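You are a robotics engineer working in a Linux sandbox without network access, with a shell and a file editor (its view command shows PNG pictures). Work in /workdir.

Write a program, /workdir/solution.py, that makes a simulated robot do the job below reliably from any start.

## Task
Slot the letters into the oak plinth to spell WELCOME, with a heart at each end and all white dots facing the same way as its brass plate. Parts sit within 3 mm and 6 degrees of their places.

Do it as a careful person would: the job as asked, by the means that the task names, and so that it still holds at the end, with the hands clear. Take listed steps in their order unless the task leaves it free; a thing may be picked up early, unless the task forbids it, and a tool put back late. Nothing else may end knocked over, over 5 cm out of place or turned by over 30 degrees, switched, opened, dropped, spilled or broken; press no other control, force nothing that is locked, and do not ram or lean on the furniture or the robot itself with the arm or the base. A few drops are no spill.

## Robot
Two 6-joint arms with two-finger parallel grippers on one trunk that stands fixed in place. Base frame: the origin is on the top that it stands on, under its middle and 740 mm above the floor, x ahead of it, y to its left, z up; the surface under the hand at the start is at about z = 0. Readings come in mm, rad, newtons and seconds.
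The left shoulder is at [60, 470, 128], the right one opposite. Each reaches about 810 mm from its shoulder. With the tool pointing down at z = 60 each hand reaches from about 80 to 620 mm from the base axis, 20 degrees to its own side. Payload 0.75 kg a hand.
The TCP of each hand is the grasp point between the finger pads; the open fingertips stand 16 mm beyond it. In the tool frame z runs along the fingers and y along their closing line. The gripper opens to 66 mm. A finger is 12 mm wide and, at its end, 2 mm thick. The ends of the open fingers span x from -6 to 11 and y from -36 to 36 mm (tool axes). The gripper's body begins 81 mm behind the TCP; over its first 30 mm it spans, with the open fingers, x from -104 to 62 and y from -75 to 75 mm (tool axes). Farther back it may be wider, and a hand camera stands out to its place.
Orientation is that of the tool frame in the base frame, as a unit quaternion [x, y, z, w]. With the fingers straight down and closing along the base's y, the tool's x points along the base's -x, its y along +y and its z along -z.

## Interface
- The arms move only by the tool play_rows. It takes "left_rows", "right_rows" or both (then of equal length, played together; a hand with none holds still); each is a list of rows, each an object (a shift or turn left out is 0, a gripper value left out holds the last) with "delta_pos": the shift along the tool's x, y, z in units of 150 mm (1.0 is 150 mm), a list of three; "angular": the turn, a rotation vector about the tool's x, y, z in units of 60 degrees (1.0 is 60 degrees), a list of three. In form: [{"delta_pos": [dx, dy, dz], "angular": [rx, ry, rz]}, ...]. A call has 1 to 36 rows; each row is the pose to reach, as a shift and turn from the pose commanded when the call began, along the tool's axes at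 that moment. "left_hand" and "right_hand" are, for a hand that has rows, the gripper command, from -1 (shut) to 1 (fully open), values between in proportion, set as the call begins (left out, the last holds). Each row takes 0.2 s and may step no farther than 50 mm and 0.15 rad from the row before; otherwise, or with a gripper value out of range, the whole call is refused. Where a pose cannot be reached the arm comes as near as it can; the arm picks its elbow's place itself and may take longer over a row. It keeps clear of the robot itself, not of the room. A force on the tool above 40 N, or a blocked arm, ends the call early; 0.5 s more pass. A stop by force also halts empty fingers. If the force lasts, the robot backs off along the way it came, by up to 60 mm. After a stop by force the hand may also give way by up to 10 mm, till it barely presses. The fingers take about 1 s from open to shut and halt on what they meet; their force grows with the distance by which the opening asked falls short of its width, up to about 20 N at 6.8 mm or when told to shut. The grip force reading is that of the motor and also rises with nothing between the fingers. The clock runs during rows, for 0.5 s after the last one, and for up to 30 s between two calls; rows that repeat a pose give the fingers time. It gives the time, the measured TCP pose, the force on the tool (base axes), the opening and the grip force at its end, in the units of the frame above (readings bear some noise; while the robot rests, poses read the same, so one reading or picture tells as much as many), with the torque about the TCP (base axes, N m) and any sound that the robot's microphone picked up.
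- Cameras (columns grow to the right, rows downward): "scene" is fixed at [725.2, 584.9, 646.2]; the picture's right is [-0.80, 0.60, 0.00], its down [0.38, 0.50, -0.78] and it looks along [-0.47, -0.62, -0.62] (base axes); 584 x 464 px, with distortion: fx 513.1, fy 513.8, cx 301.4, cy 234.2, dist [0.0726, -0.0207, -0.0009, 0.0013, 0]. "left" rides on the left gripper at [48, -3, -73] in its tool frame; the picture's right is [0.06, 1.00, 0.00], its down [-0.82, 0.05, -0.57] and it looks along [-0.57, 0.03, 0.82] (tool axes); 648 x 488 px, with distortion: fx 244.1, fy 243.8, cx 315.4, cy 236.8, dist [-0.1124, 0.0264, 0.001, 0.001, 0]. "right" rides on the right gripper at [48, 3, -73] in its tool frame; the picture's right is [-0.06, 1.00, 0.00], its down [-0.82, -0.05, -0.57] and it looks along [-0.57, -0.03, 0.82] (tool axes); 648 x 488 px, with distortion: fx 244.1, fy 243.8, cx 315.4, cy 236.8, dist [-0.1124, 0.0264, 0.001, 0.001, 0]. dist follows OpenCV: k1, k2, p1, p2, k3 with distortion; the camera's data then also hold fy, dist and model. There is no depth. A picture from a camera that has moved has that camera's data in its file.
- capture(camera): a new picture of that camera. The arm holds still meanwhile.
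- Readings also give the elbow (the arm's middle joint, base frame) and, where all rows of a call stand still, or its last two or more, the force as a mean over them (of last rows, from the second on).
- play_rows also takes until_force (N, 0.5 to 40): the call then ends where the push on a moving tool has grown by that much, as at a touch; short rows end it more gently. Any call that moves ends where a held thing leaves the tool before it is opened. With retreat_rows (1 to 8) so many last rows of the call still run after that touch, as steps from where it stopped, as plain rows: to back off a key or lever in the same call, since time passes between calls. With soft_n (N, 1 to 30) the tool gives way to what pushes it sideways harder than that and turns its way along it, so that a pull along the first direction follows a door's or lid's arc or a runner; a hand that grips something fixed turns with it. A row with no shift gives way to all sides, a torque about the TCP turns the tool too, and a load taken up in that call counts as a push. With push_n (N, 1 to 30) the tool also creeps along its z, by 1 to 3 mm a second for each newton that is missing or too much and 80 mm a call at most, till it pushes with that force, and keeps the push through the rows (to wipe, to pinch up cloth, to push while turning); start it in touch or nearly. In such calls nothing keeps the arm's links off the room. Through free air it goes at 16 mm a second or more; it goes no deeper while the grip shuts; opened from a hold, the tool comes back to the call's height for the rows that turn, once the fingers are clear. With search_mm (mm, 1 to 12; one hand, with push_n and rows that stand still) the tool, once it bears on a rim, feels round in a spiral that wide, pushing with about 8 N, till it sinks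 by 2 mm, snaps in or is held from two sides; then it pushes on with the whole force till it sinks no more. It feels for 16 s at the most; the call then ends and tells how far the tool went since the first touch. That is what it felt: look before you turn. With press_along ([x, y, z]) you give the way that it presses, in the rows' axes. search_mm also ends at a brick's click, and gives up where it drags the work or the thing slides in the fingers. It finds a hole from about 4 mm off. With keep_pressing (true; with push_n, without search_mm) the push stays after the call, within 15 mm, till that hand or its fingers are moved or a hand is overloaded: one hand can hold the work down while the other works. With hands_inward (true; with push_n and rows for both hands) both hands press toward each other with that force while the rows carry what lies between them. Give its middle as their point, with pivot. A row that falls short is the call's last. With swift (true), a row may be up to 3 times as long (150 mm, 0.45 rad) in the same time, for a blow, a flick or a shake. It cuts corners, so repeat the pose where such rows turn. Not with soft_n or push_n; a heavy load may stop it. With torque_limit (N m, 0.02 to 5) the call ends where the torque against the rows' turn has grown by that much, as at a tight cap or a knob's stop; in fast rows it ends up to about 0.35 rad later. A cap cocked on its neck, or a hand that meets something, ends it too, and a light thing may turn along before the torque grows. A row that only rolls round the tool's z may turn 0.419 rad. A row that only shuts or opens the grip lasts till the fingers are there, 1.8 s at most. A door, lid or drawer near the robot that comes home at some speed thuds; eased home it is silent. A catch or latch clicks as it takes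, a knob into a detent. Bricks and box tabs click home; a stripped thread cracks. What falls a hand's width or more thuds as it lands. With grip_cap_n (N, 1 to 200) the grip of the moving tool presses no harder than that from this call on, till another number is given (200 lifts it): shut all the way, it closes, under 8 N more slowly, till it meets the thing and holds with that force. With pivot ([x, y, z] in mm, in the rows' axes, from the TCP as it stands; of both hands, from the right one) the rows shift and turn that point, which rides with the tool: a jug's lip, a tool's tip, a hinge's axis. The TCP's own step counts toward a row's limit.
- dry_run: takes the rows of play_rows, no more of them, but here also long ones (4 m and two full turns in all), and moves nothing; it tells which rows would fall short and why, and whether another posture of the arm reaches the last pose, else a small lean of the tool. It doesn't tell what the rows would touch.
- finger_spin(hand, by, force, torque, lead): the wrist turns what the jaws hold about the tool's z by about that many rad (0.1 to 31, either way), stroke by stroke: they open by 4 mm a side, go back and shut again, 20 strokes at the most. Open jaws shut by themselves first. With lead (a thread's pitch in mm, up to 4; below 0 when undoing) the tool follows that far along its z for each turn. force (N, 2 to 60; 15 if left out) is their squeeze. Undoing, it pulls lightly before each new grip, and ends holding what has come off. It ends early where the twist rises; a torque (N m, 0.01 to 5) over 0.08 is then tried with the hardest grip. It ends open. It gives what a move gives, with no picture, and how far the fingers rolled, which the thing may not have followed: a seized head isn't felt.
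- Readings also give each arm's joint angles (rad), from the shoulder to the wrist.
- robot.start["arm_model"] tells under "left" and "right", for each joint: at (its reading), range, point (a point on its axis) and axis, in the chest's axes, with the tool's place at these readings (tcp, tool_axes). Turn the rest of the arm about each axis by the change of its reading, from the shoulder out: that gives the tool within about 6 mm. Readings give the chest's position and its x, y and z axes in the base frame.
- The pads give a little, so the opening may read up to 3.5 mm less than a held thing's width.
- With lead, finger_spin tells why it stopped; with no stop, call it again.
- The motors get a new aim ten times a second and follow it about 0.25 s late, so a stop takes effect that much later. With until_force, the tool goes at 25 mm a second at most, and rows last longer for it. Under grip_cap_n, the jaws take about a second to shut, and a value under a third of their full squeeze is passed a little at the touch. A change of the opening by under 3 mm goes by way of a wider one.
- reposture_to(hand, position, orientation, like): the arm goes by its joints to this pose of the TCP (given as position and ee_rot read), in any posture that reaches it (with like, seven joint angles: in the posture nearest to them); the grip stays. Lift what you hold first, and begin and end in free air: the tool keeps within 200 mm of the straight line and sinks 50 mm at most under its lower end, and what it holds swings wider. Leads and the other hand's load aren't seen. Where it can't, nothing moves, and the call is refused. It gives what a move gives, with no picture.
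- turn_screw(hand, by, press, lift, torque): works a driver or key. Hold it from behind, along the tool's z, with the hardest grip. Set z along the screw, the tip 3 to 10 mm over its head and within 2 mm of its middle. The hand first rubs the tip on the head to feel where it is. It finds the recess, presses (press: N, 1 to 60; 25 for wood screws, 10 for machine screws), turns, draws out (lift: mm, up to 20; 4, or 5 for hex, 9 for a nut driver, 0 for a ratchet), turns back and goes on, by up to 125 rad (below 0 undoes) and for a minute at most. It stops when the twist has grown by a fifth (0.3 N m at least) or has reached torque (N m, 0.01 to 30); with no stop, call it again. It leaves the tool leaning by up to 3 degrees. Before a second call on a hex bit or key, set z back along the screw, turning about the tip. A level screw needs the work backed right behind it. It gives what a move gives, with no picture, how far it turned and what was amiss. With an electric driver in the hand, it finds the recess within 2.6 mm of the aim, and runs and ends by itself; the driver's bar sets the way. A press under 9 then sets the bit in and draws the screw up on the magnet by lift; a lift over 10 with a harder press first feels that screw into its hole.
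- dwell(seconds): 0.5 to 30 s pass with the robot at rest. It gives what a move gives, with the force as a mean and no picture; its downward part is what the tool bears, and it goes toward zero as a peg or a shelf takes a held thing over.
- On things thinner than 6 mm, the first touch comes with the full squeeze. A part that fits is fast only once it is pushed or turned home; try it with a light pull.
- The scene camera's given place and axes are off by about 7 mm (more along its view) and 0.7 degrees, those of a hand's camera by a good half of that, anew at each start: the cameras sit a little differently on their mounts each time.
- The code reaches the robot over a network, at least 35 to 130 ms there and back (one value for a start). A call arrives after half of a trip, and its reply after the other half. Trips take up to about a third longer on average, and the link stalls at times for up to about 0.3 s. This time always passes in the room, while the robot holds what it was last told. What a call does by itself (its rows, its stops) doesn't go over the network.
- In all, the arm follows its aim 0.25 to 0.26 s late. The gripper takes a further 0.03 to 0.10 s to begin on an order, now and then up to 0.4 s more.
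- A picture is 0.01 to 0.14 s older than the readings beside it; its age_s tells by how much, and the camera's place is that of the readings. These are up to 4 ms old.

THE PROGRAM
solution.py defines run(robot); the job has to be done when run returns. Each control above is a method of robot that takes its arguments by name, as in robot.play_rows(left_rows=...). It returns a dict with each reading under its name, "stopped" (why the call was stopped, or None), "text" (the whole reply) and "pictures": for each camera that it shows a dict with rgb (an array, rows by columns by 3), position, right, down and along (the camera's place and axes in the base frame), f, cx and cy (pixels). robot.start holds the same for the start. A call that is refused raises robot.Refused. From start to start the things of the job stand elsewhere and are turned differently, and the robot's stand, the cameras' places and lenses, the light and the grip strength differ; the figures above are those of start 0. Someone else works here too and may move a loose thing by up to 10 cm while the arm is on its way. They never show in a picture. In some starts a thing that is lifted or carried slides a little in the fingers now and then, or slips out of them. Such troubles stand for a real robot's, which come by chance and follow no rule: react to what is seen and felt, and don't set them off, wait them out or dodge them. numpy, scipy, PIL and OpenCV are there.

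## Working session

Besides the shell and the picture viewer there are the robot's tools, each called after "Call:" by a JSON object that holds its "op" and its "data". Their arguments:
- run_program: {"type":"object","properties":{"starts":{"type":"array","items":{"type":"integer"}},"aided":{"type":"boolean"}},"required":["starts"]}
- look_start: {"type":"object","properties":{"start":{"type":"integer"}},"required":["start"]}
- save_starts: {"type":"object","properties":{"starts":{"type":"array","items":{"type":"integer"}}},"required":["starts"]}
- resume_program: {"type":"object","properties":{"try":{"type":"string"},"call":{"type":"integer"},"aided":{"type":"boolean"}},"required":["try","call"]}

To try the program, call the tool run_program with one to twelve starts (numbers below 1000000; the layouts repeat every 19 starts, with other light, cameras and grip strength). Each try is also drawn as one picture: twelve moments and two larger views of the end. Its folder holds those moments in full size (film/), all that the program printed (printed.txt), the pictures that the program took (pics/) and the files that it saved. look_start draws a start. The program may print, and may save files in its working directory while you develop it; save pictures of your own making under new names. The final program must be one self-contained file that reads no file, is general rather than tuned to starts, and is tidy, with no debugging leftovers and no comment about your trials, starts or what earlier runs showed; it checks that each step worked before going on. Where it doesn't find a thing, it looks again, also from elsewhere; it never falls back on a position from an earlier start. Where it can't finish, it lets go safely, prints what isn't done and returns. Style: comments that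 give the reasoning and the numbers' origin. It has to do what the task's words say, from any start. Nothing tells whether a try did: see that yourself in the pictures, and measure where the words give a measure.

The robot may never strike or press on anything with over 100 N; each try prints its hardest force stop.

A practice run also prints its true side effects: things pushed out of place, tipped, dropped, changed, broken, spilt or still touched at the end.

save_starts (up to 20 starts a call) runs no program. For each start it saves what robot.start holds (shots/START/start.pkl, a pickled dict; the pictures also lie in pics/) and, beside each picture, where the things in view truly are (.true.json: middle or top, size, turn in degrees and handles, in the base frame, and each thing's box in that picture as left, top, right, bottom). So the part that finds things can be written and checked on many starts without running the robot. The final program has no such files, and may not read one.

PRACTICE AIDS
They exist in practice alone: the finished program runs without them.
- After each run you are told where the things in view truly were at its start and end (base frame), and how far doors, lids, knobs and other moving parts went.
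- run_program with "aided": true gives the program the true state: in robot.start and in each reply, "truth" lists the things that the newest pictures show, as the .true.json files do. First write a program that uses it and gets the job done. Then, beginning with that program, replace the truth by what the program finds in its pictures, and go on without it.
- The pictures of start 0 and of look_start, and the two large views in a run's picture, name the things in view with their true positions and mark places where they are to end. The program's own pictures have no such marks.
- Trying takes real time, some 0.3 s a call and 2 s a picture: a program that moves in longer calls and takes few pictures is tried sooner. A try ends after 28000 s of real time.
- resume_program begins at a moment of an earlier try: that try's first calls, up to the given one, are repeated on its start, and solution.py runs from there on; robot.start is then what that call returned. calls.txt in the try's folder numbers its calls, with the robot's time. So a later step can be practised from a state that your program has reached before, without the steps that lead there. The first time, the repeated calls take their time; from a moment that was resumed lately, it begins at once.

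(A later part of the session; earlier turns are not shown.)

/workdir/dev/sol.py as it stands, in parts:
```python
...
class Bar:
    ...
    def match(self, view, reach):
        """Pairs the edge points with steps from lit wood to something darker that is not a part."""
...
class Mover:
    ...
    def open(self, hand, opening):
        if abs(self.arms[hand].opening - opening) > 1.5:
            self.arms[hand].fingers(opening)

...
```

```bash
cd /workdir; cat dev/hooks.py dev/trace.py dev/sum.py; ls dev
```

```text
# ---- development only: record every call for replay, log the steps, keep states for resuming ----
import pickle as _pickle, time as _time, traceback as _tb, os as _os, functools as _ft
_LOG = open("log.txt", "w")
_REC = None
np.set_printoptions(linewidth=220, suppress=True, precision=1)


def _say(*a):
    print(f"[{len(_REC.log)}]", *a, file=_LOG, flush=True)


class _Recorder:
    def __init__(self, robot):
        self._robot, self.start, self.Refused, self.log = robot, robot.start, robot.Refused, []

    def __getattr__(self, name):
        def call(**kw):
            try:
                r = getattr(self._robot, name)(**kw)
            except self.Refused as e:
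                self.log.append((name, kw, e.args and str(e)))
                _say("REFUSED", name, e)
                raise
            keep = dict(r)
            keep["pictures"] = {c: {k: v for k, v in p.items() if k != "rgb"} for c, p in (r.get("pictures") or {}).items()}
            self.log.append((name, kw, keep))
            if r.get("stopped"):
                _say("STOPPED", r["stopped"])
            return r
        return call


exec(open("/workdir/dev/trace.py").read())
_run = run


def run(robot):
    global _REC
    _REC = rec = _Recorder(robot)
    t = _time.time()
    try:
        _run(rec)
    except Exception:
        _say("CRASH", _tb.format_exc())
        print("CRASH", _tb.format_exc()[-900:])
    _pickle.dump(dict(start=robot.start, log=rec.log, notes=_NOTES), open("rec.pkl", "wb"))
    _say("END real", round(_time.time() - t))
    0 and print("real", round(_time.time() - t), "cpu", round(_time.process_time()), "calls", len(rec.log))
_NOTES = []
def _wrap(cls, name):
    def deco(f):
        old = getattr(cls, name)
        setattr(cls, name, lambda self, *a, **k: f(self, lambda: old(self, *a, **k), *a, **k))
    return deco
def _tw(t): return to_twist(t) * np.r_[1, 1, 1, [1 / DEG] * 3]
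def _ps(at): return f"{at[:3,3]} yaw {heading(at)/DEG:.0f} up {np.round(at[2,:3]*100).astype(int)}"
def _truth(w, part):
    r = next((r for n, k, r in _REC.log[::-1] if n == "capture"), {})
    c = [t for t in r.get("truth") or [] if "dotted" in t["name"] and np.linalg.norm(part.middle() - t["centre"]) < 30]
    if not c: return ""
    t = min(c, key=lambda t: np.linalg.norm(part.middle() - t["centre"]))
    return f"TRUTH d {part.middle() - t['centre']} dyaw {wrap(heading(part.pose) - t['yaw']*DEG)/DEG:.1f} tilt {t['tilt']} (est {np.arccos(min(1,part.pose[2,2]))/DEG:.1f})"
def _note(kind, w, **kw):
    _NOTES.append(dict(kind=kind, call=len(_REC.log), x=w.cal.x.copy(), bars=[b.pose.copy() for b in w.cal.bars], parts=[(p.shape.name, p.pose.copy()) for p in w.parts], **kw))
@_wrap(Scout, "survey")
def _(w, go, *a):
    go(); _say("SURVEY", [_ps(b.pose) for b in w.cal.bars])
    for p in w.parts: _say("   ", p.shape.name, _ps(p.pose), round(p.sure, 1))
@_wrap(Scout, "look")
def _(w, go, hand):
    v = go(); w.last_view = v
    _note("look", w, pose=v.pose.copy(), hand=hand, eye=w.cal.eye(hand), hold=w.hold and (w.hold.part.shape.name, w.hold.grasp.tool.copy(), w.hold.hand))
    _say("  look", hand, [tuple(map(int, b.agreement(v))) for b in w.cal.bars], "slack", v.slack * np.r_[1, 1, 1, [1 / DEG] * 3]); return v
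@_wrap(Scout, "search")
def _(w, go, spot):
    _say("SEARCH", spot); old = list(w.parts); go()
    _say("   found", [(p.shape.name, _ps(p.pose), round(p.sure, 1)) for p in w.parts if p not in old], "total", len(w.parts))
@_wrap(Scout, "find_dots")
def _(w, go, p):
    s = p.sure; go()
    if s != p.sure: _say("DOTS", p.shape.name, round(s, 2), round(p.sure, 2))
@_wrap(Handler, "pick")
def _(w, go, p, s):
    _say(f"PICK {p.shape.name}->{s.socket} {s.hand} {'A' if s.grasp.by_faces else 'B'} pad {apply(s.grasp.tool, PAD)} x {s.grasp.tool[:3,0]} lean {np.arccos(-(p.pose@s.grasp.tool)[2,2])/DEG:.0f}>{np.arccos(-(s.to@s.grasp.tool)[2,2])/DEG:.0f} cost {s.cost:.1f}", "SEAT" if s.seats else _ps(s.to))
    go(); a = w.arms[s.hand]; _say("  held", a.opening, a.grip, "off plan", _tw(inverse(s.grasp.tool) @ w.hold.grasp.tool))
@_wrap(Handler, "locate")
def _(w, go, p, v, *a):
    old = p.pose.copy()
    try: go()
    finally: _say("  locate", p.shape.name, _tw(inverse(old) @ p.pose), "share %.2f" % fit_part(p.shape, p.pose, [v], w.cal.bars, AT_REST, (2,))[1], _truth(w, p))
_fh, _FITS = fit_held, []
def fit_held(shape, grasp, views, bars):
    _FITS.append(_fh(shape, grasp, views, bars)); return _FITS[-1]
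def _held_truth(w):
    h = w.hold; h.part.pose = w.tool(h.hand) @ inverse(h.grasp.tool); return _truth(w, h.part)
@_wrap(Handler, "note_hold")
def _(w, go, *a):
    go(); h = w.hold; _say("  note", _tw(h.grasp.tool @ inverse(h.look[0].tool)), "share %.2f" % h.look[1], _held_truth(w))
@_wrap(Handler, "check_hold")
def _(w, go, *a):
    old = w.hold; del _FITS[:]
    try: go()
    finally: _FITS and _say("  check" + "*" * (w.hold is not old), _tw(old.look[0].tool @ inverse(_FITS[0][0].tool)), "share %.2f/%.2f" % (_FITS[0][1], old.look[1]), _held_truth(w))
    if _os.path.exists("/workdir/dev/FORCE") and not w.tries: raise Setback("forced")
@_wrap(Handler, "measure_hold")
def _(w, go, *a):
    old = w.hold.grasp.tool; go(); _say("  MEASURED", _tw(old @ inverse(w.hold.grasp.tool)), "pad", apply(w.hold.grasp.tool, PAD))
@_wrap(Handler, "put")
def _(w, go, s):
    if w.tries: _say("PUT again", "SEAT" if s.seats else _ps(s.to), "cost %.1f" % s.cost)
    go()
@_wrap(Arm, "feel_for_hole")
def _(a, go):
    go(); _say("  FEEL", [l[-60:] for l in _REC.log[-2][2]["text"].split("\n") if "touch" in l])
@_wrap(Mover, "glide")
def _(w, go, hand, goal, *a, **k):
    go(); t = w.tool(hand); _say("    glide miss", t[:3, 3] - goal[:3, 3], "ang %.1f" % (gap(t, goal)[1] / DEG), "z %.1f" % t[2, 3], "F", w.arms[hand].force)
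_se = Setback.__init__
Setback.__init__ = lambda self, *a: (_say("SETBACK", *a), Exception.__init__(self, *a))[1]
# sum.py RUN [starts] : compact event list of the logs
import sys,glob,re
for d in sorted(glob.glob(f'/workdir/runs/{sys.argv[1]}_start*'),key=lambda d:int(d.split('start')[1])):
    if sys.argv[2:] and d.split('start')[1] not in sys.argv[2:]: continue
    out=[]
    for l in open(d+'/log.txt'):
        m=re.match(r'\[(\d+)\] +(\S+) ?(.*)',l)
        if not m: continue
        c,k,r=m.groups()
        if k=='SURVEY': out.append(f'SURVEY@{c}')
        elif k=='PICK': w=r.split(); out.append(f"{w[0]}{w[1][0]}{'B' if w[2]=='B' else ''}{'' if 'SEAT' in r else '(t)'}")
        elif k=='check*': out.append('~')
        elif k=='FEEL': out.append('f')
        elif k=='MEASURED': out.append('m')
        elif k=='PUT': out.append('again'+('' if 'SEAT' in r else '(t)'))
        elif k=='SEARCH': out.append('search')
        elif k=='SETBACK': out.append(f"[{c} {r.replace('the ','')[:48]}]")
        elif k in('CRASH','REFUSED'): out.append(f'{k}@{c}')
        elif k=='END': out.append(f'END@{c} {r}')
    print(d.split('/')[-1],' '.join(out)[:1100],'\n')
__pycache__
aims.py
band.py
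bun0.pkl
bun12.pkl
bun6.pkl
bundle0.py
cal1.py
cover.py
dots.py
fb.py
fc.py
fing.py
fit0.pkl
fit12.pkl
fit6.pkl
fp.py
fric.py
hooks.py
kerr.py
kin.py
layouts.py
mv.py
notes.py
rect.py
replay.py
shapefit.py
sol.py
sum.py
t1.py
t2.py
t3.py
t4.py
t5.py
t6.py
t7.py
t8.py
th.py
tips.py
tp.py
tpall.sh
trace.py
vis0.py
vw.py
x1.py
x2.py
```

```bash
cd /workdir; python dev/sum.py 014; grep -n "FEEL" -B6 -A6 runs/014_start5/log.txt | head -150 | cut -c1-190
```

```text
014_start0 SURVEY@55 M->6r ~ O->5r ~ f [97 O has slid in fingers] m again(t) O->5r [120 stopped in row 9 (right hand): held thing left t] [123 O has slipped out] search O->5r ~ E->7l heart->8l ~ ~ C->4r L->3l(t) ~ L->3r ~ E->2r W->1l(t) ~ W->1r heart->0r ~ END@354 real 576 

014_start3 SURVEY@46 M->6r f ~ E->7lB(t) [79 E is not between fingers] search E->7lB(t) ~ E->7lB(t) ~ E->7l ~ O->5l(t) ~ O->5l(t) ~ O->5r [201 O has slid in fingers] m again ~ C->4r heart->8l ~ L->3l(t) [272 L has slid in fingers] m again(t) L->3r E->2rB(t) [327 E has slid in fingers] m again(t) ~ E->2r ~ W->1l(t) W->1r heart->0r ~ END@444 real 745 

014_start4 SURVEY@62 C->4r [74 C has slid in fingers] m again O->5r ~ [103 way down is not clear] m again(t) O->5r [128 way down is not clear] m again [135 way down is not clear] m again [141 way down is not clear] m again(t) O->5r [164 way down is not clear] m again [171 way down is not clear] m again [177 way down is not clear] m again(t) O->5l ~ f M->6r(t) ~ M->6l ~ L->3r ~ E->7l E->2r f [322 E has slid in fingers] m again heart->8l W->1r heart->0r END@420 real 747 

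014_start5 SURVEY@46 E->7l f M->6r f heart->8l f O->5r f C->4r f heart->0r f L->3lB(t) L->3r f W->1l(t) ~ W->1r f E->2r(t) E->2r f C->4r [338 way down is not clear] m again(t) C->4r [364 way down is not clear] m again(t) C->4r [388 way down is not clear] m again [395 way down is not clear] m again [401 way down is not clear] m again(t) ~ O->5r ~ f ~ O->5r f ~ O->5r [470 O has slid in fingers] m again(t) O->5r ~ f ~ C->4r [515 way down is not clear] m again [522 way down is not clear] m again [528 way down is not clear] m again(t) ~ C->4r [550 way down is not clear] m again [557 way down is not clear] m again [563 way down is not clear] m again(t) C->4r [587 way down is not clear] m again [594 way down is not clear] m again [600 way down is not clear] m again(t) ~ C->4r [623 way down is not clear] m again [630 way down is not clear] m again [636 way down is not clear] m again(t) ~ C->4r [660 way down is not clear] m again(t) ~ C->4r [685 way down is not clear] m again [692 way down is not clear] m again [698 way down is not clear] m again(t) C->4r [721 way down is not clear] m again [728 way dow 

014_start6 SURVEY@51 E->7lB(t) E->7l f ~ [93 E doesn't look as expected] search E->7l f ~ [128 E doesn't go down] m again f [149 E has slid in fingers] m again f ~ E->7l ~ f ~ [193 E doesn't go down] m again f [212 E has slid in fingers] m again f [231 E has slid in fingers] m again(t) [249 E doesn't look as expected] search E->7l ~ f ~ [279 E doesn't go down] m again f [298 E has slid in fingers] m again f [318 E doesn't look as expected] search E->7l f [347 E has slid in fingers] m again(t) E->7l ~ f ~ [387 E doesn't go down] m again(t) E->7l f ~ [425 E doesn't look as expected] search E->7l f ~ [461 E doesn't go down] m again ~ f [480 E has slid in fingers] m again ~ f [498 E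 has slid in fingers] [505 arm fell short] m again(t) [521 E doesn't look as expected] search E->7l ~ f ~ [556 E doesn't go down] m again f ~ [575 E doesn't look as expected] search E->7l f [611 E has slid in fingers] m again ~ f [632 E has slid in fingers] m again(t) ~ E->7l ~ f [669 E has slid in fingers] m again ~ f [687 E has slid in fingers] m again(t) E->7l ~ f [726 E has slid in fingers] m again(t) E->7l [746 E do 

014_start7 SURVEY@46 M->6r(t) [59 M has slid in fingers] m again(t) M->6r ~ E->7l O->5r ~ f heart->8l C->4r L->3l(t) ~ L->3r E->2r ~ W->1l(t) W->1r ~ ~ f [285 W has slid in fingers] m again heart->0r ~ END@335 real 607 

23-[62]   check [ 0.2 -0.   0.2 -0.  -0.1 -0. ] share 0.85/0.81 TRUTH d [ 2.4 -1.4  0.7] dyaw -0.0 tilt 0 (est 0.6)
24-[63]     glide miss [-1.5 -1.2  2.1] ang 0.4 z 86.9 F [-5.4  4.9 -0.5]
25-[64]     glide miss [ 0.6 -0.4 -2. ] ang 0.3 z 82.8 F [-8.   8.   0.4]
26-[65]     glide miss [ 1.1  0.2 -1.2] ang 0.2 z 83.6 F [10.9 -8.8  0.3]
27-[66]     glide miss [ 0.7 -0.6  6.8] ang 0.3 z 79.6 F [10.4 -9.2  2.6]
28-[67] STOPPED stopped in row 1 (left hand): it sank and bears again, or is held from two sides; the commanded pose is now the measured one
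29:[68]   FEEL ['the left tool went since the first touch: [-2.1, 0.6, -12.4]']
30-[69]   look left [(60, 69), (25, 25), (28, 28)] slack [-0.1  0.  -0.2  0.  -0.  -0. ]
31-[69]   check [-0.9 -0.   0.9 -0.1 -0.3 -0. ] share 0.81/0.81 TRUTH d [ 2.8 -2.5 -0.8] dyaw -0.2 tilt 1 (est 3.4)
32-[72]   look left [(129, 129), (52, 52), (64, 64)] slack [ 0.   0.1 -0.  -0.  -0.   0.1]
33-[72]   locate E [-0.2  1.   0.2 -0.  -0.  -0.1] share 0.87 TRUTH d [ 2.4 -1.6 -0.3] dyaw -0.3 tilt 0 (est 0.0)
34-[76]   look right [(121, 121), (115, 115), (89, 89)] slack [-0.1 -0.2 -0.1  0.  -0.   0. ]
35-[76] DOTS M 0.47 0.67
--
45-[88]   check [-0.2 -0.  -0.1 -0.  -0.1 -0.2] share 0.95/0.90 TRUTH d [ 3.2 -0.2  0.2] dyaw -0.6 tilt 3 (est 2.5)
46-[90]   look right [(68, 71), (0, 0), (67, 67)] slack [-0.2  0.1 -0.4 -0.  -0.   0. ]
47-[90]   check [-0.8  0.1 -0.  -0.1  0.  -0.2] share 0.93/0.90 TRUTH d [ 2.6 -1.3 -0.6] dyaw -0.2 tilt 1 (est 0.1)
48-[91]     glide miss [-0.  -0.  -0.5] ang 0.3 z 79.3 F [4.5 2.1 1.6]
49-[92]     glide miss [0.3 0.5 6.9] ang 0.4 z 74.7 F [ 0.5 -1.8  5.2]
50-[93] STOPPED stopped in row 1 (right hand): it sank and bears again, or is held from two sides; the commanded pose is now the measured one
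51:[94]   FEEL ['he right tool went since the first touch: [-0.5, 0.6, -12.1]']
52-[95]   look right [(56, 63), (0, 0), (56, 56)] slack [-0.1 -0.2 -0.2 -0.  -0.   0.1]
53-[95]   check [-1.5  0.6  0.1  0.5  1.  -0.5] share 0.94/0.90 TRUTH d [ 1.8 -0.  -1. ] dyaw -0.2 tilt 0 (est 1.1)
54-[98]   look right [(116, 116), (0, 0), (87, 87)] slack [-0.6  0.2  0.3 -0.1 -0.1  0.1]
55-[98]   locate M [ 0.6  0.3  0.1  0.3 -0.1 -0.1] share 0.97 TRUTH d [ 2.3 -1.6 -0.4] dyaw -0.3 tilt 0 (est 0.3)
56-[98] PICK heart->8 left A pad [-1.  0. 41.] x [-1.   0.   0.3] lean 15>15 cost 1.0 SEAT
57-[102]   look left [(18, 18), (0, 0), (180, 180)] slack [ 0.  0.  0.  0.  0. -0.]
--
67-[113]   look left [(25, 25), (0, 0), (106, 106)] slack [-0.2 -0.1 -0.4  0.  -0.  -0. ]
68-[113]   check [-0.3  0.2  0.   0.1  0.4  0.3] share 0.90/0.83 TRUTH d [ 2.3 -1.9  0. ] dyaw 0.6 tilt 1 (est 0.3)
69-[114]     glide miss [-1.1  0.2 -1. ] ang 0.4 z 82.3 F [-4.8  4.8 -0.2]
70-[115]     glide miss [0.9 0.2 1.6] ang 0.2 z 84.8 F [ 1.7 -0.9 -2.1]
71-[116]     glide miss [ 0.7 -0.   6.4] ang 0.8 z 77.7 F [ 0.6  0.1 14.8]
72-[117] STOPPED stopped in row 1 (left hand): it sank and bears again, or is held from two sides; the commanded pose is now the measured one
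73:[118]   FEEL ['the left tool went since the first touch: [-2.2, 0.6, -12.6]']
74-[119]   look left [(21, 21), (0, 0), (100, 100)] slack [ 0.  -0.  -0.2  0.   0.   0. ]
75-[119]   check [ 1.3  0.2  0.6  0.1 -1.6  0.3] share 0.88/0.83 TRUTH d [ 1.9 -2.7  0.1] dyaw -0.1 tilt 0 (est 2.3)
76-[122]   look left [(43, 43), (0, 0), (141, 141)] slack [ 0.2  0.1  0.2 -0.   0.   0. ]
77-[122]   locate heart [ 0.7  0.8  0.2 -0.   0.   0.1] share 0.95 TRUTH d [ 2.  -1.8  0.5] dyaw -0.1 tilt 0 (est 0.0)
78-[126]   look right [(40, 40), (21, 21), (59, 59)] slack [ 0.1 -0.2  0.   0.1  0.  -0. ]
79-[126] DOTS O 0.48 1.37
--
91-[139]   check [-0.1  0.3 -1.1  0.1  0.9  0. ] share 0.85/0.89 TRUTH d [ 2.7 -2.   1.3] dyaw -0.0 tilt 2 (est 1.1)
92-[140]     glide miss [ 2.1  0.  -1.3] ang 0.3 z 75.0 F [3.6 1.5 2.7]
93-[141]     glide miss [-0.5 -0.  -5. ] ang 0.6 z 71.2 F [12.3  5.2 -0.4]
94-[142]     glide miss [1.8 0.8 1.3] ang 0.3 z 77.6 F [-5.3 -2.9 -3.5]
95-[143]     glide miss [1.2 0.8 8.7] ang 0.8 z 73.0 F [10.9  2.   6.1]
96-[144] STOPPED stopped in row 1 (right hand): it sank and bears again, or is held from two sides; the commanded pose is now the measured one
97:[145]   FEEL ['he right tool went since the first touch: [0.0, -1.7, -13.8]']
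98-[146]   look right [(40, 65), (14, 14), (22, 32)] slack [-0.3 -0.2 -0.1 -0.  -0.   0.1]
99-[146]   check [-0.   1.  -0.5  0.9  0.2  0.9] share 0.93/0.89 TRUTH d [ 2.7 -1.5 -0.1] dyaw -0.9 tilt 1 (est 2.4)
100-[149]   look right [(115, 167), (11, 11), (69, 69)] slack [-1.   0.3  0.5 -0.1 -0.1  0.1]
101-[149]   locate O [-0.1 -1.1  0.1  0.1 -0.1  0.2] share 0.96 TRUTH d [ 3.1 -2.8 -0.4] dyaw -0.0 tilt 0 (est 0.2)
102-[149] PICK C->4 right A pad [13.  0. 29.] x [1.  0.  0.3] lean 15>15 cost 4.0 SEAT
103-[151]   look right [(47, 47), (124, 124), (0, 0)] slack [-0.1  0.4  0.4  0.1 -0.  -0.1]
--
112-[161]   look right [(84, 102), (43, 43), (1, 4)] slack [-0.4 -0.2 -0.  -0.  -0.  -0. ]
113-[161]   check [-0.2 -0.1  0.1 -0.1  0.1  0.1] share 0.85/0.83 TRUTH d [ 2.8 -1.7  0.8] dyaw -1.2 tilt 1 (est 1.2)
114-[162]     glide miss [-0.2 -0.9 -1.6] ang 0.2 z 67.3 F [-11.8  -6.1  -1.2]
115-[163]     glide miss [-0.4 -0.2 -2.3] ang 0.3 z 66.6 F [-5.6 -3.2 -1.1]
116-[164]     glide miss [-0.3  1.2 -0.8] ang 0.4 z 68.1 F [-12.7  -4.5  -2.4]
117-[165]     glide miss [0.6 0.3 7.1] ang 0.6 z 64.0 F [12.7  8.   2.9]
118:[167]   FEEL ['he right tool went since the first touch: [-2.3, -2.3, -0.8]']
119-[168]   look right [(6, 63), (9, 12), (0, 0)] slack [0. 0. 0. 0. 0. 0.]
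120-[168]   check [-1.1  0.4  1.2  1.1  2.3 -0.5] share 0.86/0.83 TRUTH d [ 2.8 -1.6 -0.8] dyaw 0.1 tilt 1 (est 3.2)
121-[171]   look right [(166, 166), (42, 42), (26, 26)] slack [ 0.5 -0.1 -0.3  0.1  0.  -0.3]
122-[171]   locate C [-1.   0.   0.2  0.1  0.  -0.2] share 0.96 TRUTH d [ 3.6 -1.  -0.4] dyaw 0.6 tilt 0 (est 0.1)
123-[171] PICK heart->0 right A pad [13.  0. 37.] x [-1.   0.   0.3] lean 15>15 cost 1.7 SEAT
124-[173]   look right [(58, 60), (55, 55), (8, 9)] slack [ 0.2  0.   0.   0.   0.1 -0. ]
--
135-[184]   check [ 0.3  0.   0.1  0.  -0.1  0.1] share 0.92/0.92 TRUTH d [ 4.5 -1.9  0.7] dyaw -0.1 tilt 1 (est 1.4)
136-[185]     glide miss [-0.1 -0.5 -3.7] ang 0.5 z 73.9 F [-10.7  -3.8  -1.3]
137-[186]     glide miss [ 0.1 -0.5 -4.1] ang 0.3 z 73.5 F [13.2  3.4  0.9]
138-[187]     glide miss [ 0.6 -0.3 -0.4] ang 0.2 z 77.2 F [-0.6  0.  -3.2]
139-[188]     glide miss [-0.1 -1.3  8.8] ang 0.7 z 74.4 F [9.6 3.7 4.9]
140-[189] STOPPED stopped in row 1 (right hand): it sank and bears again, or is held from two sides; the commanded pose is now the measured one
141:[190]   FEEL ['e right tool went since the first touch: [-5.4, -1.8, -12.6]']
142-[191]     glide miss [-0.6 -0.2  2. ] ang 0.5 z 61.4 F [ 8.7  2.1 10.7]
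143-[192]     glide miss [0.1 0.  2.6] ang 0.1 z 62.0 F [ 8.6  3.3 10.6]
144-[193]   look right [(49, 92), (0, 0), (0, 0)] slack [-0.6  0.4 -0.1 -0.1 -0.1  0.1]
145-[193]   check [ 0.5 -0.1  0.1 -0.  -0.2  0.2] share 0.94/0.92 TRUTH d [ 4.3 -1.6  0.8] dyaw 0.0 tilt 4 (est 3.8)
146-[196]   look right [(111, 183), (22, 22), (40, 42)] slack [-0.4  0.4 -0.3 -0.1 -0.  -0.1]
147-[196]   locate heart [ 0.   2.3  0.1 -0.2 -0.   0.2] share 0.96 TRUTH d [ 5.8 -0.5  0.4] dyaw 0.0 tilt 0 (est 0.2)
--
178-[233]     glide miss [-1.1  0.4 -4.6] ang 0.6 z 65.5 F [-10.7  -4.5  -2.6]
179-[234]     glide miss [-0.5  1.3 -2.8] ang 0.5 z 67.3 F [ 6.3  2.5 -1.6]
180-[235]     glide miss [-0.   0.4 -3.2] ang 0.3 z 66.9 F [13.5  5.7  0.5]
181-[236]     glide miss [ 0.3 -0.1  2.2] ang 0.2 z 72.3 F [-1.6 -1.7 -3.7]
182-[237]     glide miss [ 1.5 -1.   8.5] ang 1.0 z 66.6 F [12.   5.2  5.2]
183-[238] STOPPED stopped in row 1 (right hand): it sank and bears again, or is held from two sides; the commanded pose is now the measured one
184:[239]   FEEL ['e right tool went since the first touch: [-5.2, -1.6, -13.4]']
185-[240]   look right [(5, 40), (2, 2), (0, 0)] slack [0. 0. 0. 0. 0. 0.]
186-[240]   check [-0.4  0.1  0.1  0.4  0.4 -0.1] share 0.93/0.93 TRUTH d [ 3.9 -1.3  0.1] dyaw 0.4 tilt 3 (est 3.5)
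187-[243]   look right [(5, 93), (43, 44), (0, 0)] slack [0. 0. 0. 0. 0. 0.]
188-[243]   locate L [-1.6  2.2  0.2 -0.  -0.1 -0.8] share 0.96 TRUTH d [ 4.6 -1.2 -0.3] dyaw 0.0 tilt 0 (est 0.2)
189-[243] PICK W->1 left A pad [ 9.  0. 31.] x [ 0.5  0.  -0.9] lean 28>60 cost 9.5 [290.   0.   0.] yaw 60 up [  0   0 100]
190-[247]   look left [(14, 14), (0, 0), (140, 140)] slack [ 0.4 -0.3  0.1  0.   0.1  0.1]
--
215-[272]   check [ 0.1  0.2  0.1  0.2 -0.2  0. ] share 0.87/0.89 TRUTH d [ 5.9 -1.   1.1] dyaw 0.6 tilt 8 (est 7.7)
216-[274]   look right [(57, 81), (14, 14), (62, 63)] slack [ 0.1 -0.   0.   0.   0.1 -0.1]
217-[274]   check [ 0.   0.1 -0.1  0.1  0.  -0. ] share 0.92/0.89 TRUTH d [ 5.4 -1.9  0.4] dyaw 0.9 tilt 1 (est 0.9)
218-[275]     glide miss [-0.2  0.4 -0.3] ang 0.1 z 73.4 F [4.  0.1 2.4]
219-[276]     glide miss [0.6 0.2 9.2] ang 0.9 z 70.9 F [10.8  2.1  7.3]
220-[277] STOPPED stopped in row 1 (right hand): it sank and bears again, or is held from two sides; the commanded pose is now the measured one
221:[278]   FEEL ['e right tool went since the first touch: [-4.0, -2.0, -13.9]']
222-[279]   look right [(44, 75), (1, 2), (72, 74)] slack [ 0.   0.1 -0.2 -0.   0.  -0. ]
223-[279]   check [ 0.1  0.7  0.1  1.3 -0.2  0.2] share 0.92/0.89 TRUTH d [ 4.  -1.8  0. ] dyaw 0.7 tilt 1 (est 2.1)
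224-[282]   look right [(94, 147), (34, 34), (119, 119)] slack [-0.2  0.3 -0.2  0.   0.1 -0.1]
225-[282]   locate W [ 0.3  0.9  0.1 -0.2  0.1  0. ] share 0.92 TRUTH d [ 5.7  0.2 -0.4] dyaw 0.8 tilt 0 (est 0.3)
226-[282] PICK E->2 right A pad [-11.   0.  27.] x [ 0.5  0.  -0.9] lean 35>60 cost 11.2 [290.   0.   0.] yaw 180 up [  0   0 100]
227-[285]   look right [(0, 0), (104, 104), (0, 0)] slack [-0.  -0.3 -0.1  0.1  0.  -0. ]
--
252-[315]   look right [(35, 60), (10, 10), (55, 55)] slack [-0.  -0.1 -0.  -0.   0.  -0.1]
253-[315]   check [ 0.6  0.1 -0.9  0.2  0.9  0.2] share 0.94/0.85 TRUTH d [ 4.2 -2.1  1.9] dyaw 0.6 tilt 2 (est 0.9)
254-[316]     glide miss [ 0.5 -0.3  2.4] ang 0.4 z 69.9 F [2.6 0.9 2.5]
255-[317]     glide miss [ 0.3 -0.3  0.4] ang 0.3 z 67.9 F [-9.6 -3.8 -1.4]
256-[318]     glide miss [ 1.2 -0.8  9.8] ang 0.6 z 65.3 F [ 2.   0.1 14.1]
257-[319] STOPPED stopped in row 1 (right hand): it sank and bears again, or is held from two sides; the commanded pose is now the measured one
258:[320]   FEEL ['e right tool went since the first touch: [-5.1, -2.9, -13.7]']
259-[321]     glide miss [0.5 0.1 2.3] ang 0.2 z 51.7 F [ 6.9  2.1 13.2]
260-[322]     glide miss [-0.  -0.   1.7] ang 0.1 z 51.1 F [ 3.   0.4 10.7]
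261-[323]   look right [(25, 36), (2, 2), (63, 64)] slack [-0.1 -0.   0.  -0.  -0.  -0. ]
262-[323]   check [-0.5  1.3 -0.3  1.   0.1 -0.1] share 0.87/0.85 TRUTH d [ 4.  -1.3  0.2] dyaw 0.2 tilt 2 (est 1.2)
263-[326]   look right [(76, 127), (41, 41), (113, 113)] slack [ 0.1  0.1 -0.2  0.1  0.1 -0.1]
264-[326]   locate E [-0.7  2.3  0.1  0.1 -0.  -0.4] share 0.95 TRUTH d [ 5.8 -0.3 -0.4] dyaw 0.4 tilt 0 (est 0.1)
--
369-[427]   check* [-3.2  0.4  1.1  0.2  3.3  0.1] share 0.95/0.92 TRUTH d [ 4.2 -2.4  2.8] dyaw 0.5 tilt 6 (est 6.9)
370-[429]   look right [(7, 33), (7, 7), (44, 44)] slack [-0.3 -0.  -0.1  0.  -0.  -0. ]
371-[429]   check [ 0.5 -0.  -0.  -0.  -0.6  0. ] share 0.95/0.95 TRUTH d [ 4.  -2.6  1.5] dyaw 0.9 tilt 4 (est 2.4)
372-[430]     glide miss [-1.2 -0.1 -1. ] ang 0.2 z 75.5 F [-0.6 -0.3  1.2]
373-[431]     glide miss [-1.2  0.9 10. ] ang 1.0 z 74.4 F [ 5.1  0.7 16.1]
374-[432] STOPPED stopped in row 1 (right hand): it sank and bears again, or is held from two sides; the commanded pose is now the measured one
375:[433]   FEEL ['e right tool went since the first touch: [-0.9, -5.4, -14.6]']
376-[434]   look right [(0, 25), (2, 3), (17, 17)] slack [-0.   0.1  0.  -0.  -0.   0. ]
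377-[434]   note [-1.5  0.5 -0.7  1.6  2.3  0.3] share 0.85 TRUTH d [ 4.4 -2.8  1.8] dyaw 0.7 tilt 0 (est 2.9)
378-[434]   check* [-3.3 -1.   2.7 -1.3  6.  -0.2] share 0.91/0.95 TRUTH d [ 4.4 -2.8  1.8] dyaw 0.7 tilt 0 (est 2.9)
379-[437]   look right [(55, 63), (4, 4), (138, 138)] slack [ 0.1 -0.1 -0.2  0.2  0.1 -0. ]
380-[437]   locate O [-1.3  3.2  0.2  1.1  0.   1.2] share 0.95 TRUTH d [ 3.9 -0.9 -0.3] dyaw 2.0 tilt 0 (est 1.1)
381-[437] PICK O->5 right A pad [15.  0. 37.] x [-0.9  0.  -0.5] lean 30>30 cost 4.7 SEAT
--
392-[450]   look right [(0, 31), (9, 9), (40, 40)] slack [ 0.  -0.1 -0.   0.  -0.  -0. ]
393-[450]   check [-0.5  0.   0.2  0.   0.7  0.1] share 0.87/0.95 TRUTH d [ 4.  -0.9  0. ] dyaw 1.0 tilt 2 (est 1.4)
394-[451]     glide miss [1.3 0.3 0.8] ang 0.6 z 81.5 F [3.2 1.4 2.8]
395-[452]     glide miss [0.2 1.5 0. ] ang 0.4 z 80.7 F [-12.6  -6.7  -1.4]
396-[453]     glide miss [-0.  -0.5  8.8] ang 0.3 z 77.5 F [7.8 4.1 4.1]
397-[454] STOPPED stopped in row 1 (right hand): it sank and bears again, or is held from two sides; the commanded pose is now the measured one
398:[455]   FEEL ['e right tool went since the first touch: [-2.4, -2.1, -13.6]']
399-[456]   look right [(0, 24), (2, 2), (11, 11)] slack [0. 0. 0. 0. 0. 0.]
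400-[456]   note [-2.9 -0.   0.4  0.   2.7 -0.4] share 0.80 TRUTH d [ 4.8 -0.9  0.4] dyaw 1.3 tilt 1 (est 0.8)
401-[456]   check* [-1.9  0.8  1.1  1.5  3.  -0.2] share 0.80/0.95 TRUTH d [ 4.8 -0.9  0.4] dyaw 1.3 tilt 1 (est 0.8)
```

```bash
cd /workdir; for s in 0 3 4 7; do echo == $s; grep -E "glide miss|PICK|FEEL|check|note" runs/014_start$s/log.txt | cut -c1-170 | head -42; done | head -100
```

```text
== 0
[55] PICK M->6 right A pad [-13.   0.  57.] x [0.9 0.  0.5] lean 30>30 cost 3.3 SEAT
[63]   note [-0.5 -0.5 -0.  -0.5 -0.3  0.1] share 0.96 TRUTH d [-0.1  1.4  1.2] dyaw -0.1 tilt 0 (est 0.1)
[64]     glide miss [ 0.8 -0.  -1.2] ang 0.1 z 91.8 F [ 0.7  1.1 -3.9]
[67]   note [-0.5 -0.5 -0.1 -0.5 -0.3 -0. ] share 0.91 TRUTH d [-0.5  1.8  1.1] dyaw -0.1 tilt 5 (est 4.6)
[67]   check* [-2.1 -0.  -1.5 -0.   2.3 -0.1] share 0.91/0.96 TRUTH d [-0.5  1.8  1.1] dyaw -0.1 tilt 5 (est 4.6)
[69]   check [-0.1  0.   0.1 -0.  -0.   0.2] share 0.96/0.91 TRUTH d [-1.2  1.2 -0.1] dyaw -0.0 tilt 1 (est 0.2)
[70]     glide miss [ 0.8 -0.2 -0.9] ang 0.2 z 95.2 F [11.5  9.8  0.2]
[71]     glide miss [-1.1  0.6 -2.7] ang 0.3 z 81.3 F [2.9 2.3 2.5]
[72]     glide miss [-0.1  0.   1.3] ang 0.1 z 79.3 F [2.1 1.1 3.3]
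[73]   check [-0.1  0.1  0.3 -0.  -0.1  0.2] share 0.96/0.91 TRUTH d [-1.   1.9 -0.1] dyaw -0.4 tilt 0 (est 0.2)
[76] PICK O->5 right A pad [-15.   0.  37.] x [1.  0.  0.3] lean 14>15 cost 1.7 SEAT
[80]     glide miss [ 0.7 -1.  -2. ] ang 0.3 z 43.2 F [-2.8 -5.2  0.2]
[81]     glide miss [-0.3  1.2  2.2] ang 0.4 z 47.4 F [ 2.4  4.3 -1.9]
[82]     glide miss [-0.2  0.2  0.6] ang 0.3 z 45.8 F [-0.5  0.4  1.9]
[84]   note [ 5.6  0.3  0.1  0.5 -6.6 -0.5] share 0.93 TRUTH d [-0.2  1.   0.4] dyaw 0.9 tilt 0 (est 0.7)
[85]     glide miss [ 0.1 -0.1 -1.6] ang 0.4 z 73.1 F [-0.3 -0.8 -3.5]
[88]   note [-0.5  0.2 -0.5  0.4 -0.1 -0.4] share 0.86 TRUTH d [-1.3  0.5  2. ] dyaw 0.4 tilt 3 (est 4.7)
[88]   check* [-6.3  0.2 -0.7  0.   7.5  0.6] share 0.78/0.93 TRUTH d [-1.3  0.5  2. ] dyaw 0.4 tilt 3 (est 4.7)
[90]   check [ 0.3  0.1 -0.2  0.1 -0.3 -0.1] share 0.93/0.86 TRUTH d [-1.8  0.2  1.6] dyaw 1.0 tilt 4 (est 0.4)
[91]     glide miss [-0.1  0.  -1.4] ang 0.2 z 74.7 F [10.   7.5  0.2]
[92]     glide miss [0.4 0.1 7.3] ang 1.0 z 71.5 F [-0.2 -2.2 10.4]
[94]   FEEL ['he right tool went since the first touch: [-0.4, -3.8, -5.0]']
[95]     glide miss [-0.7 -1.5  4.1] ang 0.4 z 62.1 F [ 1.2 -1.2 11.9]
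[96]     glide miss [0.2 0.1 4.1] ang 0.2 z 61.9 F [ 0.  -1.9  9.1]
[97]   check [  5.8  -0.    5.8   0.1 -14.3   0.5] share 0.80/0.86 TRUTH d [-1.5  2.9 -4.3] dyaw -0.1 tilt 25 (est 1.1)
[104]   note [ 2.6  0.2  0.   0.2 -2.7 -0.1] share 0.95 TRUTH d [-1.   1.4 -1.2] dyaw -0.6 tilt 2 (est 2.1)
[106]   check [-0.5 -0.1  0.1 -0.1  0.7  0.2] share 0.76/0.95 TRUTH d [-0.9  0.3  0.7] dyaw 0.1 tilt 1 (est 0.0)
[108]   check [-0.2 -0.1  0.2 -0.   0.4  0.2] share 0.93/0.95 TRUTH d [-1.5  0.7  0.7] dyaw -0.0 tilt 1 (est 0.1)
[109]     glide miss [ 1.  -0.3 -0.5] ang 0.2 z 47.6 F [1.3 2.1 2.8]
[110]     glide miss [-0.1 -0.4  0.5] ang 0.0 z 44.6 F [0.  2.  6.1]
[111]   check [-0.1 -0.1  0.2 -0.1  0.2 -0. ] share 0.86/0.95 TRUTH d [-1.1  0.4 -1.1] dyaw 0.1 tilt 1 (est 0.1)
[114] PICK O->5 right A pad [-17.   0.  43.] x [1.  0.  0.3] lean 15>15 cost 2.3 SEAT
[119]   note [-1.6  0.6 -0.5  0.4  1.   0. ] share 0.84 TRUTH d [-1.   0.4 -0.1] dyaw -0.1 tilt 0 (est 0.1)
[134] PICK O->5 right A pad [-13.   0.  63.] x [-0.7  0.  -0.7] lean 46>45 cost 5.6 SEAT
[139]     glide miss [0.4 1.9 2. ] ang 0.3 z 43.4 F [-1.3 -0.5 -2.2]
[140]     glide miss [ 0.5  0.7 -0.2] ang 0.3 z 41.2 F [-0.4  0.2 -2.5]
[142]   note [-1.1 -0.   0.1 -0.2  1.9  0.1] share 0.88 TRUTH d [-0.9  1.1  1.6] dyaw -9.9 tilt 92 (est 91.4)
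[143]     glide miss [ 0.6 -0.6 -2.5] ang 0.4 z 68.6 F [-0.7 -0.1 -4.4]
[146]   note [-0.7 -0.1 -0.  -0.2  1.6  0.1] share 0.88 TRUTH d [-2.  -0.4  0.8] dyaw -0.1 tilt 2 (est 0.1)
[146]   check* [ 1.2 -0.1 -2.4 -0.  -0.4  0.1] share 0.88/0.88 TRUTH d [-2.  -0.4  0.8] dyaw -0.1 tilt 2 (est 0.1)
[148]   check [-1.1 -0.1 -0.1 -0.1  1.1  0.1] share 0.87/0.88 TRUTH d [-1.  -0.4  0.8] dyaw -0.1 tilt 2 (est 0.1)
[149]     glide miss [-0.3  0.6 -0.1] ang 0.1 z 107.0 F [-1.8 -1.8  1.1]
== 3
[46] PICK M->6 right A pad [-19.   0.  41.] x [1. 0. 0.] lean 0>0 cost 1.3 SEAT
[53]   note [ 0.7 -0.3 -0.1 -0.1 -0.4 -0.9] share 0.93 TRUTH d [2.1 1.9 0.9] dyaw 0.4 tilt 0 (est 0.5)
[54]     glide miss [ 0.3  0.5 -0. ] ang 0.5 z 79.4 F [ 0.8  0.7 -4.9]
[57]   check [-0.5  0.1  0.2  0.1  0.3  0.1] share 0.91/0.93 TRUTH d [ 2.6 -0.   0.1] dyaw 0.8 tilt 5 (est 4.3)
[59]   check [-0.5  0.1  0.3  0.   0.2  0.2] share 0.93/0.93 TRUTH d [3.5 0.6 1.2] dyaw -0.0 tilt 0 (est 0.3)
[60]     glide miss [ 0.6 -0.6  0.5] ang 0.3 z 82.4 F [ 9.3 11.5  1.4]
[61]     glide miss [0.1 0.8 7.8] ang 0.7 z 77.7 F [6.8 8.8 4.5]
[63]   FEEL ['e right tool went since the first touch: [-0.1, -1.8, -12.2]']
[64]     glide miss [-0.1  0.4  2.2] ang 0.5 z 65.2 F [ 3.8  4.2 14.3]
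[65]     glide miss [-0.  -0.   1.7] ang 0.1 z 64.6 F [ 1.7  3.9 13.6]
[66]   note [ 0.6 -0.1 -0.1 -0.  -0.3 -0.9] share 0.96 TRUTH d [ 2.4 -0.3  0.2] dyaw 0.8 tilt 2 (est 0.8)
[66]   check* [-2.3  0.8  0.1  1.2  2.1  0.7] share 0.96/0.93 TRUTH d [ 2.4 -0.3  0.2] dyaw 0.8 tilt 2 (est 0.8)
[69] PICK E->7 left B pad [ 0.   4.  73.5] x [ 0.   0.3 -1. ] lean 15>75 cost 11.9 [200.  30.   0.] yaw 0 up [  0   0 100]
[77]     glide miss [-0.1  0.3 -0.9] ang 0.4 z 21.1 F [ 0.9 -2.5 -2.8]
[91] PICK E->7 left B pad [ 0.   4.  73.5] x [ 0. -0.  1.] lean 2>0 cost 13.8 [208.2 139.8   9. ] yaw -105 up [  0 100   0]
[97]   note [ 1.2  0.5  0.  -1.  -0.8  0.6] share 0.95 TRUTH d [4.7 2.3 1. ] dyaw 0.8 tilt 90 (est 89.9)
[98]     glide miss [-0.8 -0.7  0.9] ang 0.4 z 53.0 F [ 1.4  0.2 -3.6]
[101]   note [ 1.2  0.5  0.2 -1.1 -0.8  0.3] share 0.95 TRUTH d [2.9 2.5 0.4] dyaw 0.2 tilt 86 (est 86.2)
[101]   check* [-1.7 -5.5 -0.1 -3.9  1.2 -0.4] share 0.95/0.95 TRUTH d [2.9 2.5 0.4] dyaw 0.2 tilt 86 (est 86.2)
[103]   check [-0.1  0.   0.2 -0.2  0.1 -0.1] share 0.93/0.95 TRUTH d [4.  2.2 0.7] dyaw 0.7 tilt 90 (est 90.2)
[104]     glide miss [-0.8  1.3 -0.7] ang 0.5 z 24.1 F [-0.3 -1.4  1. ]
[105]     glide miss [-0.2  0.4  1.4] ang 0.3 z 22.5 F [-0.9  0.  10.7]
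[106]   check [-0.1  0.1  0.3 -0.2  0.1 -0.1] share 0.95/0.95 TRUTH d [2.9 2.6 0.7] dyaw 0.8 tilt 90 (est 89.8)
[109] PICK E->7 left B pad [ 0.   4.  73.5] x [ 0.   0.6 -0.8] lean 38>52 cost 11.1 [200.  30.   0.] yaw -30 up [  0   0 100]
[116]     glide miss [-0.1 -0.8 -0.1] ang 0.1 z 19.4 F [1.5 4.2 1.3]
[118]   note [-1.1 -0.1  0.5 -2.2  1.   1.1] share 0.81 TRUTH d [ 4.2  1.4 -0.3] dyaw -1.2 tilt 90 (est 89.8)
[119]     glide miss [-0.4 -0.6 -1. ] ang 0.3 z 48.2 F [ 0.3  0.6 -4.5]
[123]   note [-1.1 -0.1  0.5 -2.2  0.9  1.1] share 0.91 TRUTH d [3.7 0.9 0.2] dyaw 0.1 tilt 2 (est 0.5)
[123]   check* [ 0.3 -1.8 -0.1 -0.6 -0.3 -0. ] share 0.93/0.81 TRUTH d [3.7 0.9 0.2] dyaw 0.1 tilt 2 (est 0.5)
[125]   check [-0.  -0.3 -0.  -0.3 -0.1 -0.2] share 0.96/0.91 TRUTH d [ 3.4  1.9 -0.1] dyaw -0.6 tilt 1 (est 0.1)
[126]     glide miss [-1.   0.1 -0.6] ang 0.1 z 83.6 F [ 0.  -0.1  1.4]
[127]     glide miss [-0.1 -1.   1.3] ang 0.3 z 81.4 F [ 1.  -0.4  4.7]
[128]   check [-0.1 -0.1 -0.1 -0.  -0.  -0.1] share 0.89/0.91 TRUTH d [ 3.8  1.1 -0.2] dyaw -0.1 tilt 2 (est 0.2)
[131] PICK E->7 left A pad [-11.   0.  43.] x [ 1.   0.  -0.3] lean 14>15 cost 1.2 SEAT
[137]   note [-0.6  0.  -0.5 -0.2  0.1  0.6] share 0.87 TRUTH d [3.6 1.4 0.2] dyaw -0.3 tilt 0 (est 0.8)
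[138]     glide miss [ 0.4  1.4 -1.3] ang 0.3 z 79.2 F [ 0.4  0.4 -3. ]
[141]   check [-1.5  0.3 -0.7  0.4  2.6 -0.2] share 0.86/0.87 TRUTH d [3.3 1.1 2. ] dyaw -0.2 tilt 3 (est 0.6)
[143]   note [-0.6  0.  -0.6 -0.2  0.2  0.6] share 0.89 TRUTH d [3.5 1.6 0.7] dyaw -0.5 tilt 3 (est 2.7)
[143]   check* [-1.6  0.3 -1.   0.4  2.7 -0.3] share 0.89/0.87 TRUTH d [3.5 1.6 0.7] dyaw -0.5 tilt 3 (est 2.7)
[144]     glide miss [ 0.7  1.2 -1.5] ang 0.2 z 81.9 F [-6.5  6.5 -1.8]
[145]     glide miss [-1.4 -0.6 -1. ] ang 0.3 z 82.4 F [-3.2  2.5 -0.6]
[146]     glide miss [ 0.2  0.8 -1.2] ang 0.1 z 70.1 F [ 1.8 -2.7  1.8]
== 4
[62] PICK C->4 right A pad [-17.   0.  43.] x [1. 0. 0.] lean 0>0 cost 1.5 SEAT
[68]     glide miss [-0.   0.4  0.3] ang 0.3 z 52.6 F [0.4 1.  3.2]
[70]   note [ 1.6 -0.2 -0.   0.  -1.5 -0.8] share 0.94 TRUTH d [5.4 3.8 0.6] dyaw 1.0 tilt 0 (est 0.3)
[71]     glide miss [-0.7 -1.3 -1.5] ang 0.5 z 80.0 F [ 0.6 -0.3 -4.8]
[74]   check [-3.9 -0.2 -1.7 -0.5  1.6  0.8] share 0.19/0.94 TRUTH d [ 3.8  5.4 14.9] dyaw 2.2 tilt 20 (est 6.8)
[80]   note [ 0.7  0.7  0.1  0.5 -0.8  0.1] share 0.96 TRUTH d [ 4.9  4.9 -1. ] dyaw -0.3 tilt 24 (est 25.4)
[82]   check [ 0.8  0.1  0.2  0.1 -0.9  0.2] share 0.96/0.96 TRUTH d [ 4.1  5.1 -0. ] dyaw -0.1 tilt 2 (est 0.3)
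[84]   check [ 0.5  0.2  0.   0.2 -0.6  0.2] share 0.96/0.96 TRUTH d [5.  4.8 1.3] dyaw 0.1 tilt 2 (est 0.1)
[85]     glide miss [-0.5  0.4 -1. ] ang 0.1 z 86.7 F [1.4 1.3 2.2]
[86]     glide miss [-0.2 -0.5  0.6] ang 0.1 z 76.3 F [1.1 1.1 3.4]
[87]     glide miss [ 0.1 -0.1  1.5] ang 0.1 z 71.2 F [ 0.7 -0.4  4.4]
[88]   check [ 0.9  0.1  0.1  0.1 -0.9  0.2] share 0.96/0.96 TRUTH d [5.  4.4 0. ] dyaw -0.2 tilt 2 (est 0.1)
[91] PICK O->5 right A pad [-15.   0.  61.] x [-0.3  0.  -1. ] lean 17>75 cost 8.0 SEAT
```

```bash
cd /workdir; cat > dev/ag.py <<'E'
import sys,glob,re,numpy as np
for d in sorted(sum((glob.glob(f'/workdir/runs/{r}_start*') for r in sys.argv[1:]),[])):
    A=[]
    for l in open(d+'/log.txt'):
        m=re.match(r'\[(\d+)\] +look (\w+) (\[.*?\]) slack',l)
        if m:
            for b,(f,s) in enumerate(eval(m[3])):
                if s>=20: A.append((f/s,int(m[1]),b,f,s))
    A.sort(); r=np.array([a[0] for a in A])
    if len(A): print(d[-12:],len(A),np.round(np.percentile(r,[2,10,50]),2),[a[1:] for a in A[:4]])
E
python dev/ag.py 013 014; cat dev/tpall.sh; cat dev/t7.py | head -40
```

```text
s/013_start0 484 [0.05 0.52 1.  ] [(341, 2, 0, 69), (711, 2, 0, 68), (746, 2, 0, 69), (857, 2, 1, 60)]
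/013_start13 597 [0.73 0.95 1.  ] [(526, 0, 33, 48), (798, 0, 33, 48), (475, 0, 34, 48), (543, 0, 34, 48)]
s/014_start0 162 [0.21 0.59 1.  ] [(159, 2, 7, 113), (228, 2, 23, 134), (288, 2, 21, 120), (129, 2, 16, 78)]
s/014_start3 200 [0.84 0.93 1.  ] [(183, 2, 39, 66), (186, 0, 61, 82), (207, 1, 35, 43), (183, 0, 71, 87)]
s/014_start4 197 [0.65 0.86 1.  ] [(222, 2, 8, 173), (127, 2, 17, 45), (193, 2, 32, 52), (185, 2, 40, 64)]
s/014_start5 572 [0.04 0.34 1.  ] [(230, 0, 0, 29), (251, 2, 0, 29), (337, 0, 0, 33), (423, 0, 0, 22)]
s/014_start6 816 [0.   0.14 1.  ] [(272, 0, 0, 58), (290, 0, 0, 52), (379, 0, 0, 52), (387, 0, 0, 56)]
s/014_start7 158 [0.68 0.95 1.  ] [(198, 0, 6, 25), (198, 1, 13, 23), (195, 0, 18, 28), (195, 1, 15, 23)]
export OMP_NUM_THREADS=1
(python3 tp.py 0 1 2 3 4 5 6 7 8 9 > /tmp/a.txt &  python3 tp.py 10 11 12 13 14 15 16 17 18 > /tmp/b.txt; wait); cat /tmp/a.txt /tmp/b.txt | sed 's/ | /\n   /g' | grep -E "^[0-9]|NONE|NARROW|LYING|lean[5-9]|B|>[5-9]" | sed 's/  */ /g' | tr '\n' '|' | sed 's/|\([0-9]\)/\n\1/g'
from notes import *
def state(D,call):
    n=[n for n in D['notes'] if n['call']<=call and n['kind']=='look'][-1]
    cal=Calibration(D['start']); cal.x=n['x'].copy(); cal.bars=make_bars(); cal.place_bars()
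    parts=[Part(SHAPES[a],b) for a,b in n['parts']]
    return n,cal,parts
if __name__=='__main__':
    D=load('013',0); n,cal,parts=state(D,69)
    M=[p for p in parts if p.shape.name=='M'][0]; g=n['hold'][1]
    load_=apply(inverse(g),M.shape.edge_at[::3])
    P=Paths(cal,'right',cal.bars+[p for p in parts if p is not M],17,load_)
    for h in (0,14,22,30):
        q=cal.joints('right',shifted(cal.bars[0].seat(6),UP*h)@g); path,st=P.ascent(q)
        print(h,q.round(2),strain(q),st,P.shaft_room(q,True),len(path))
```

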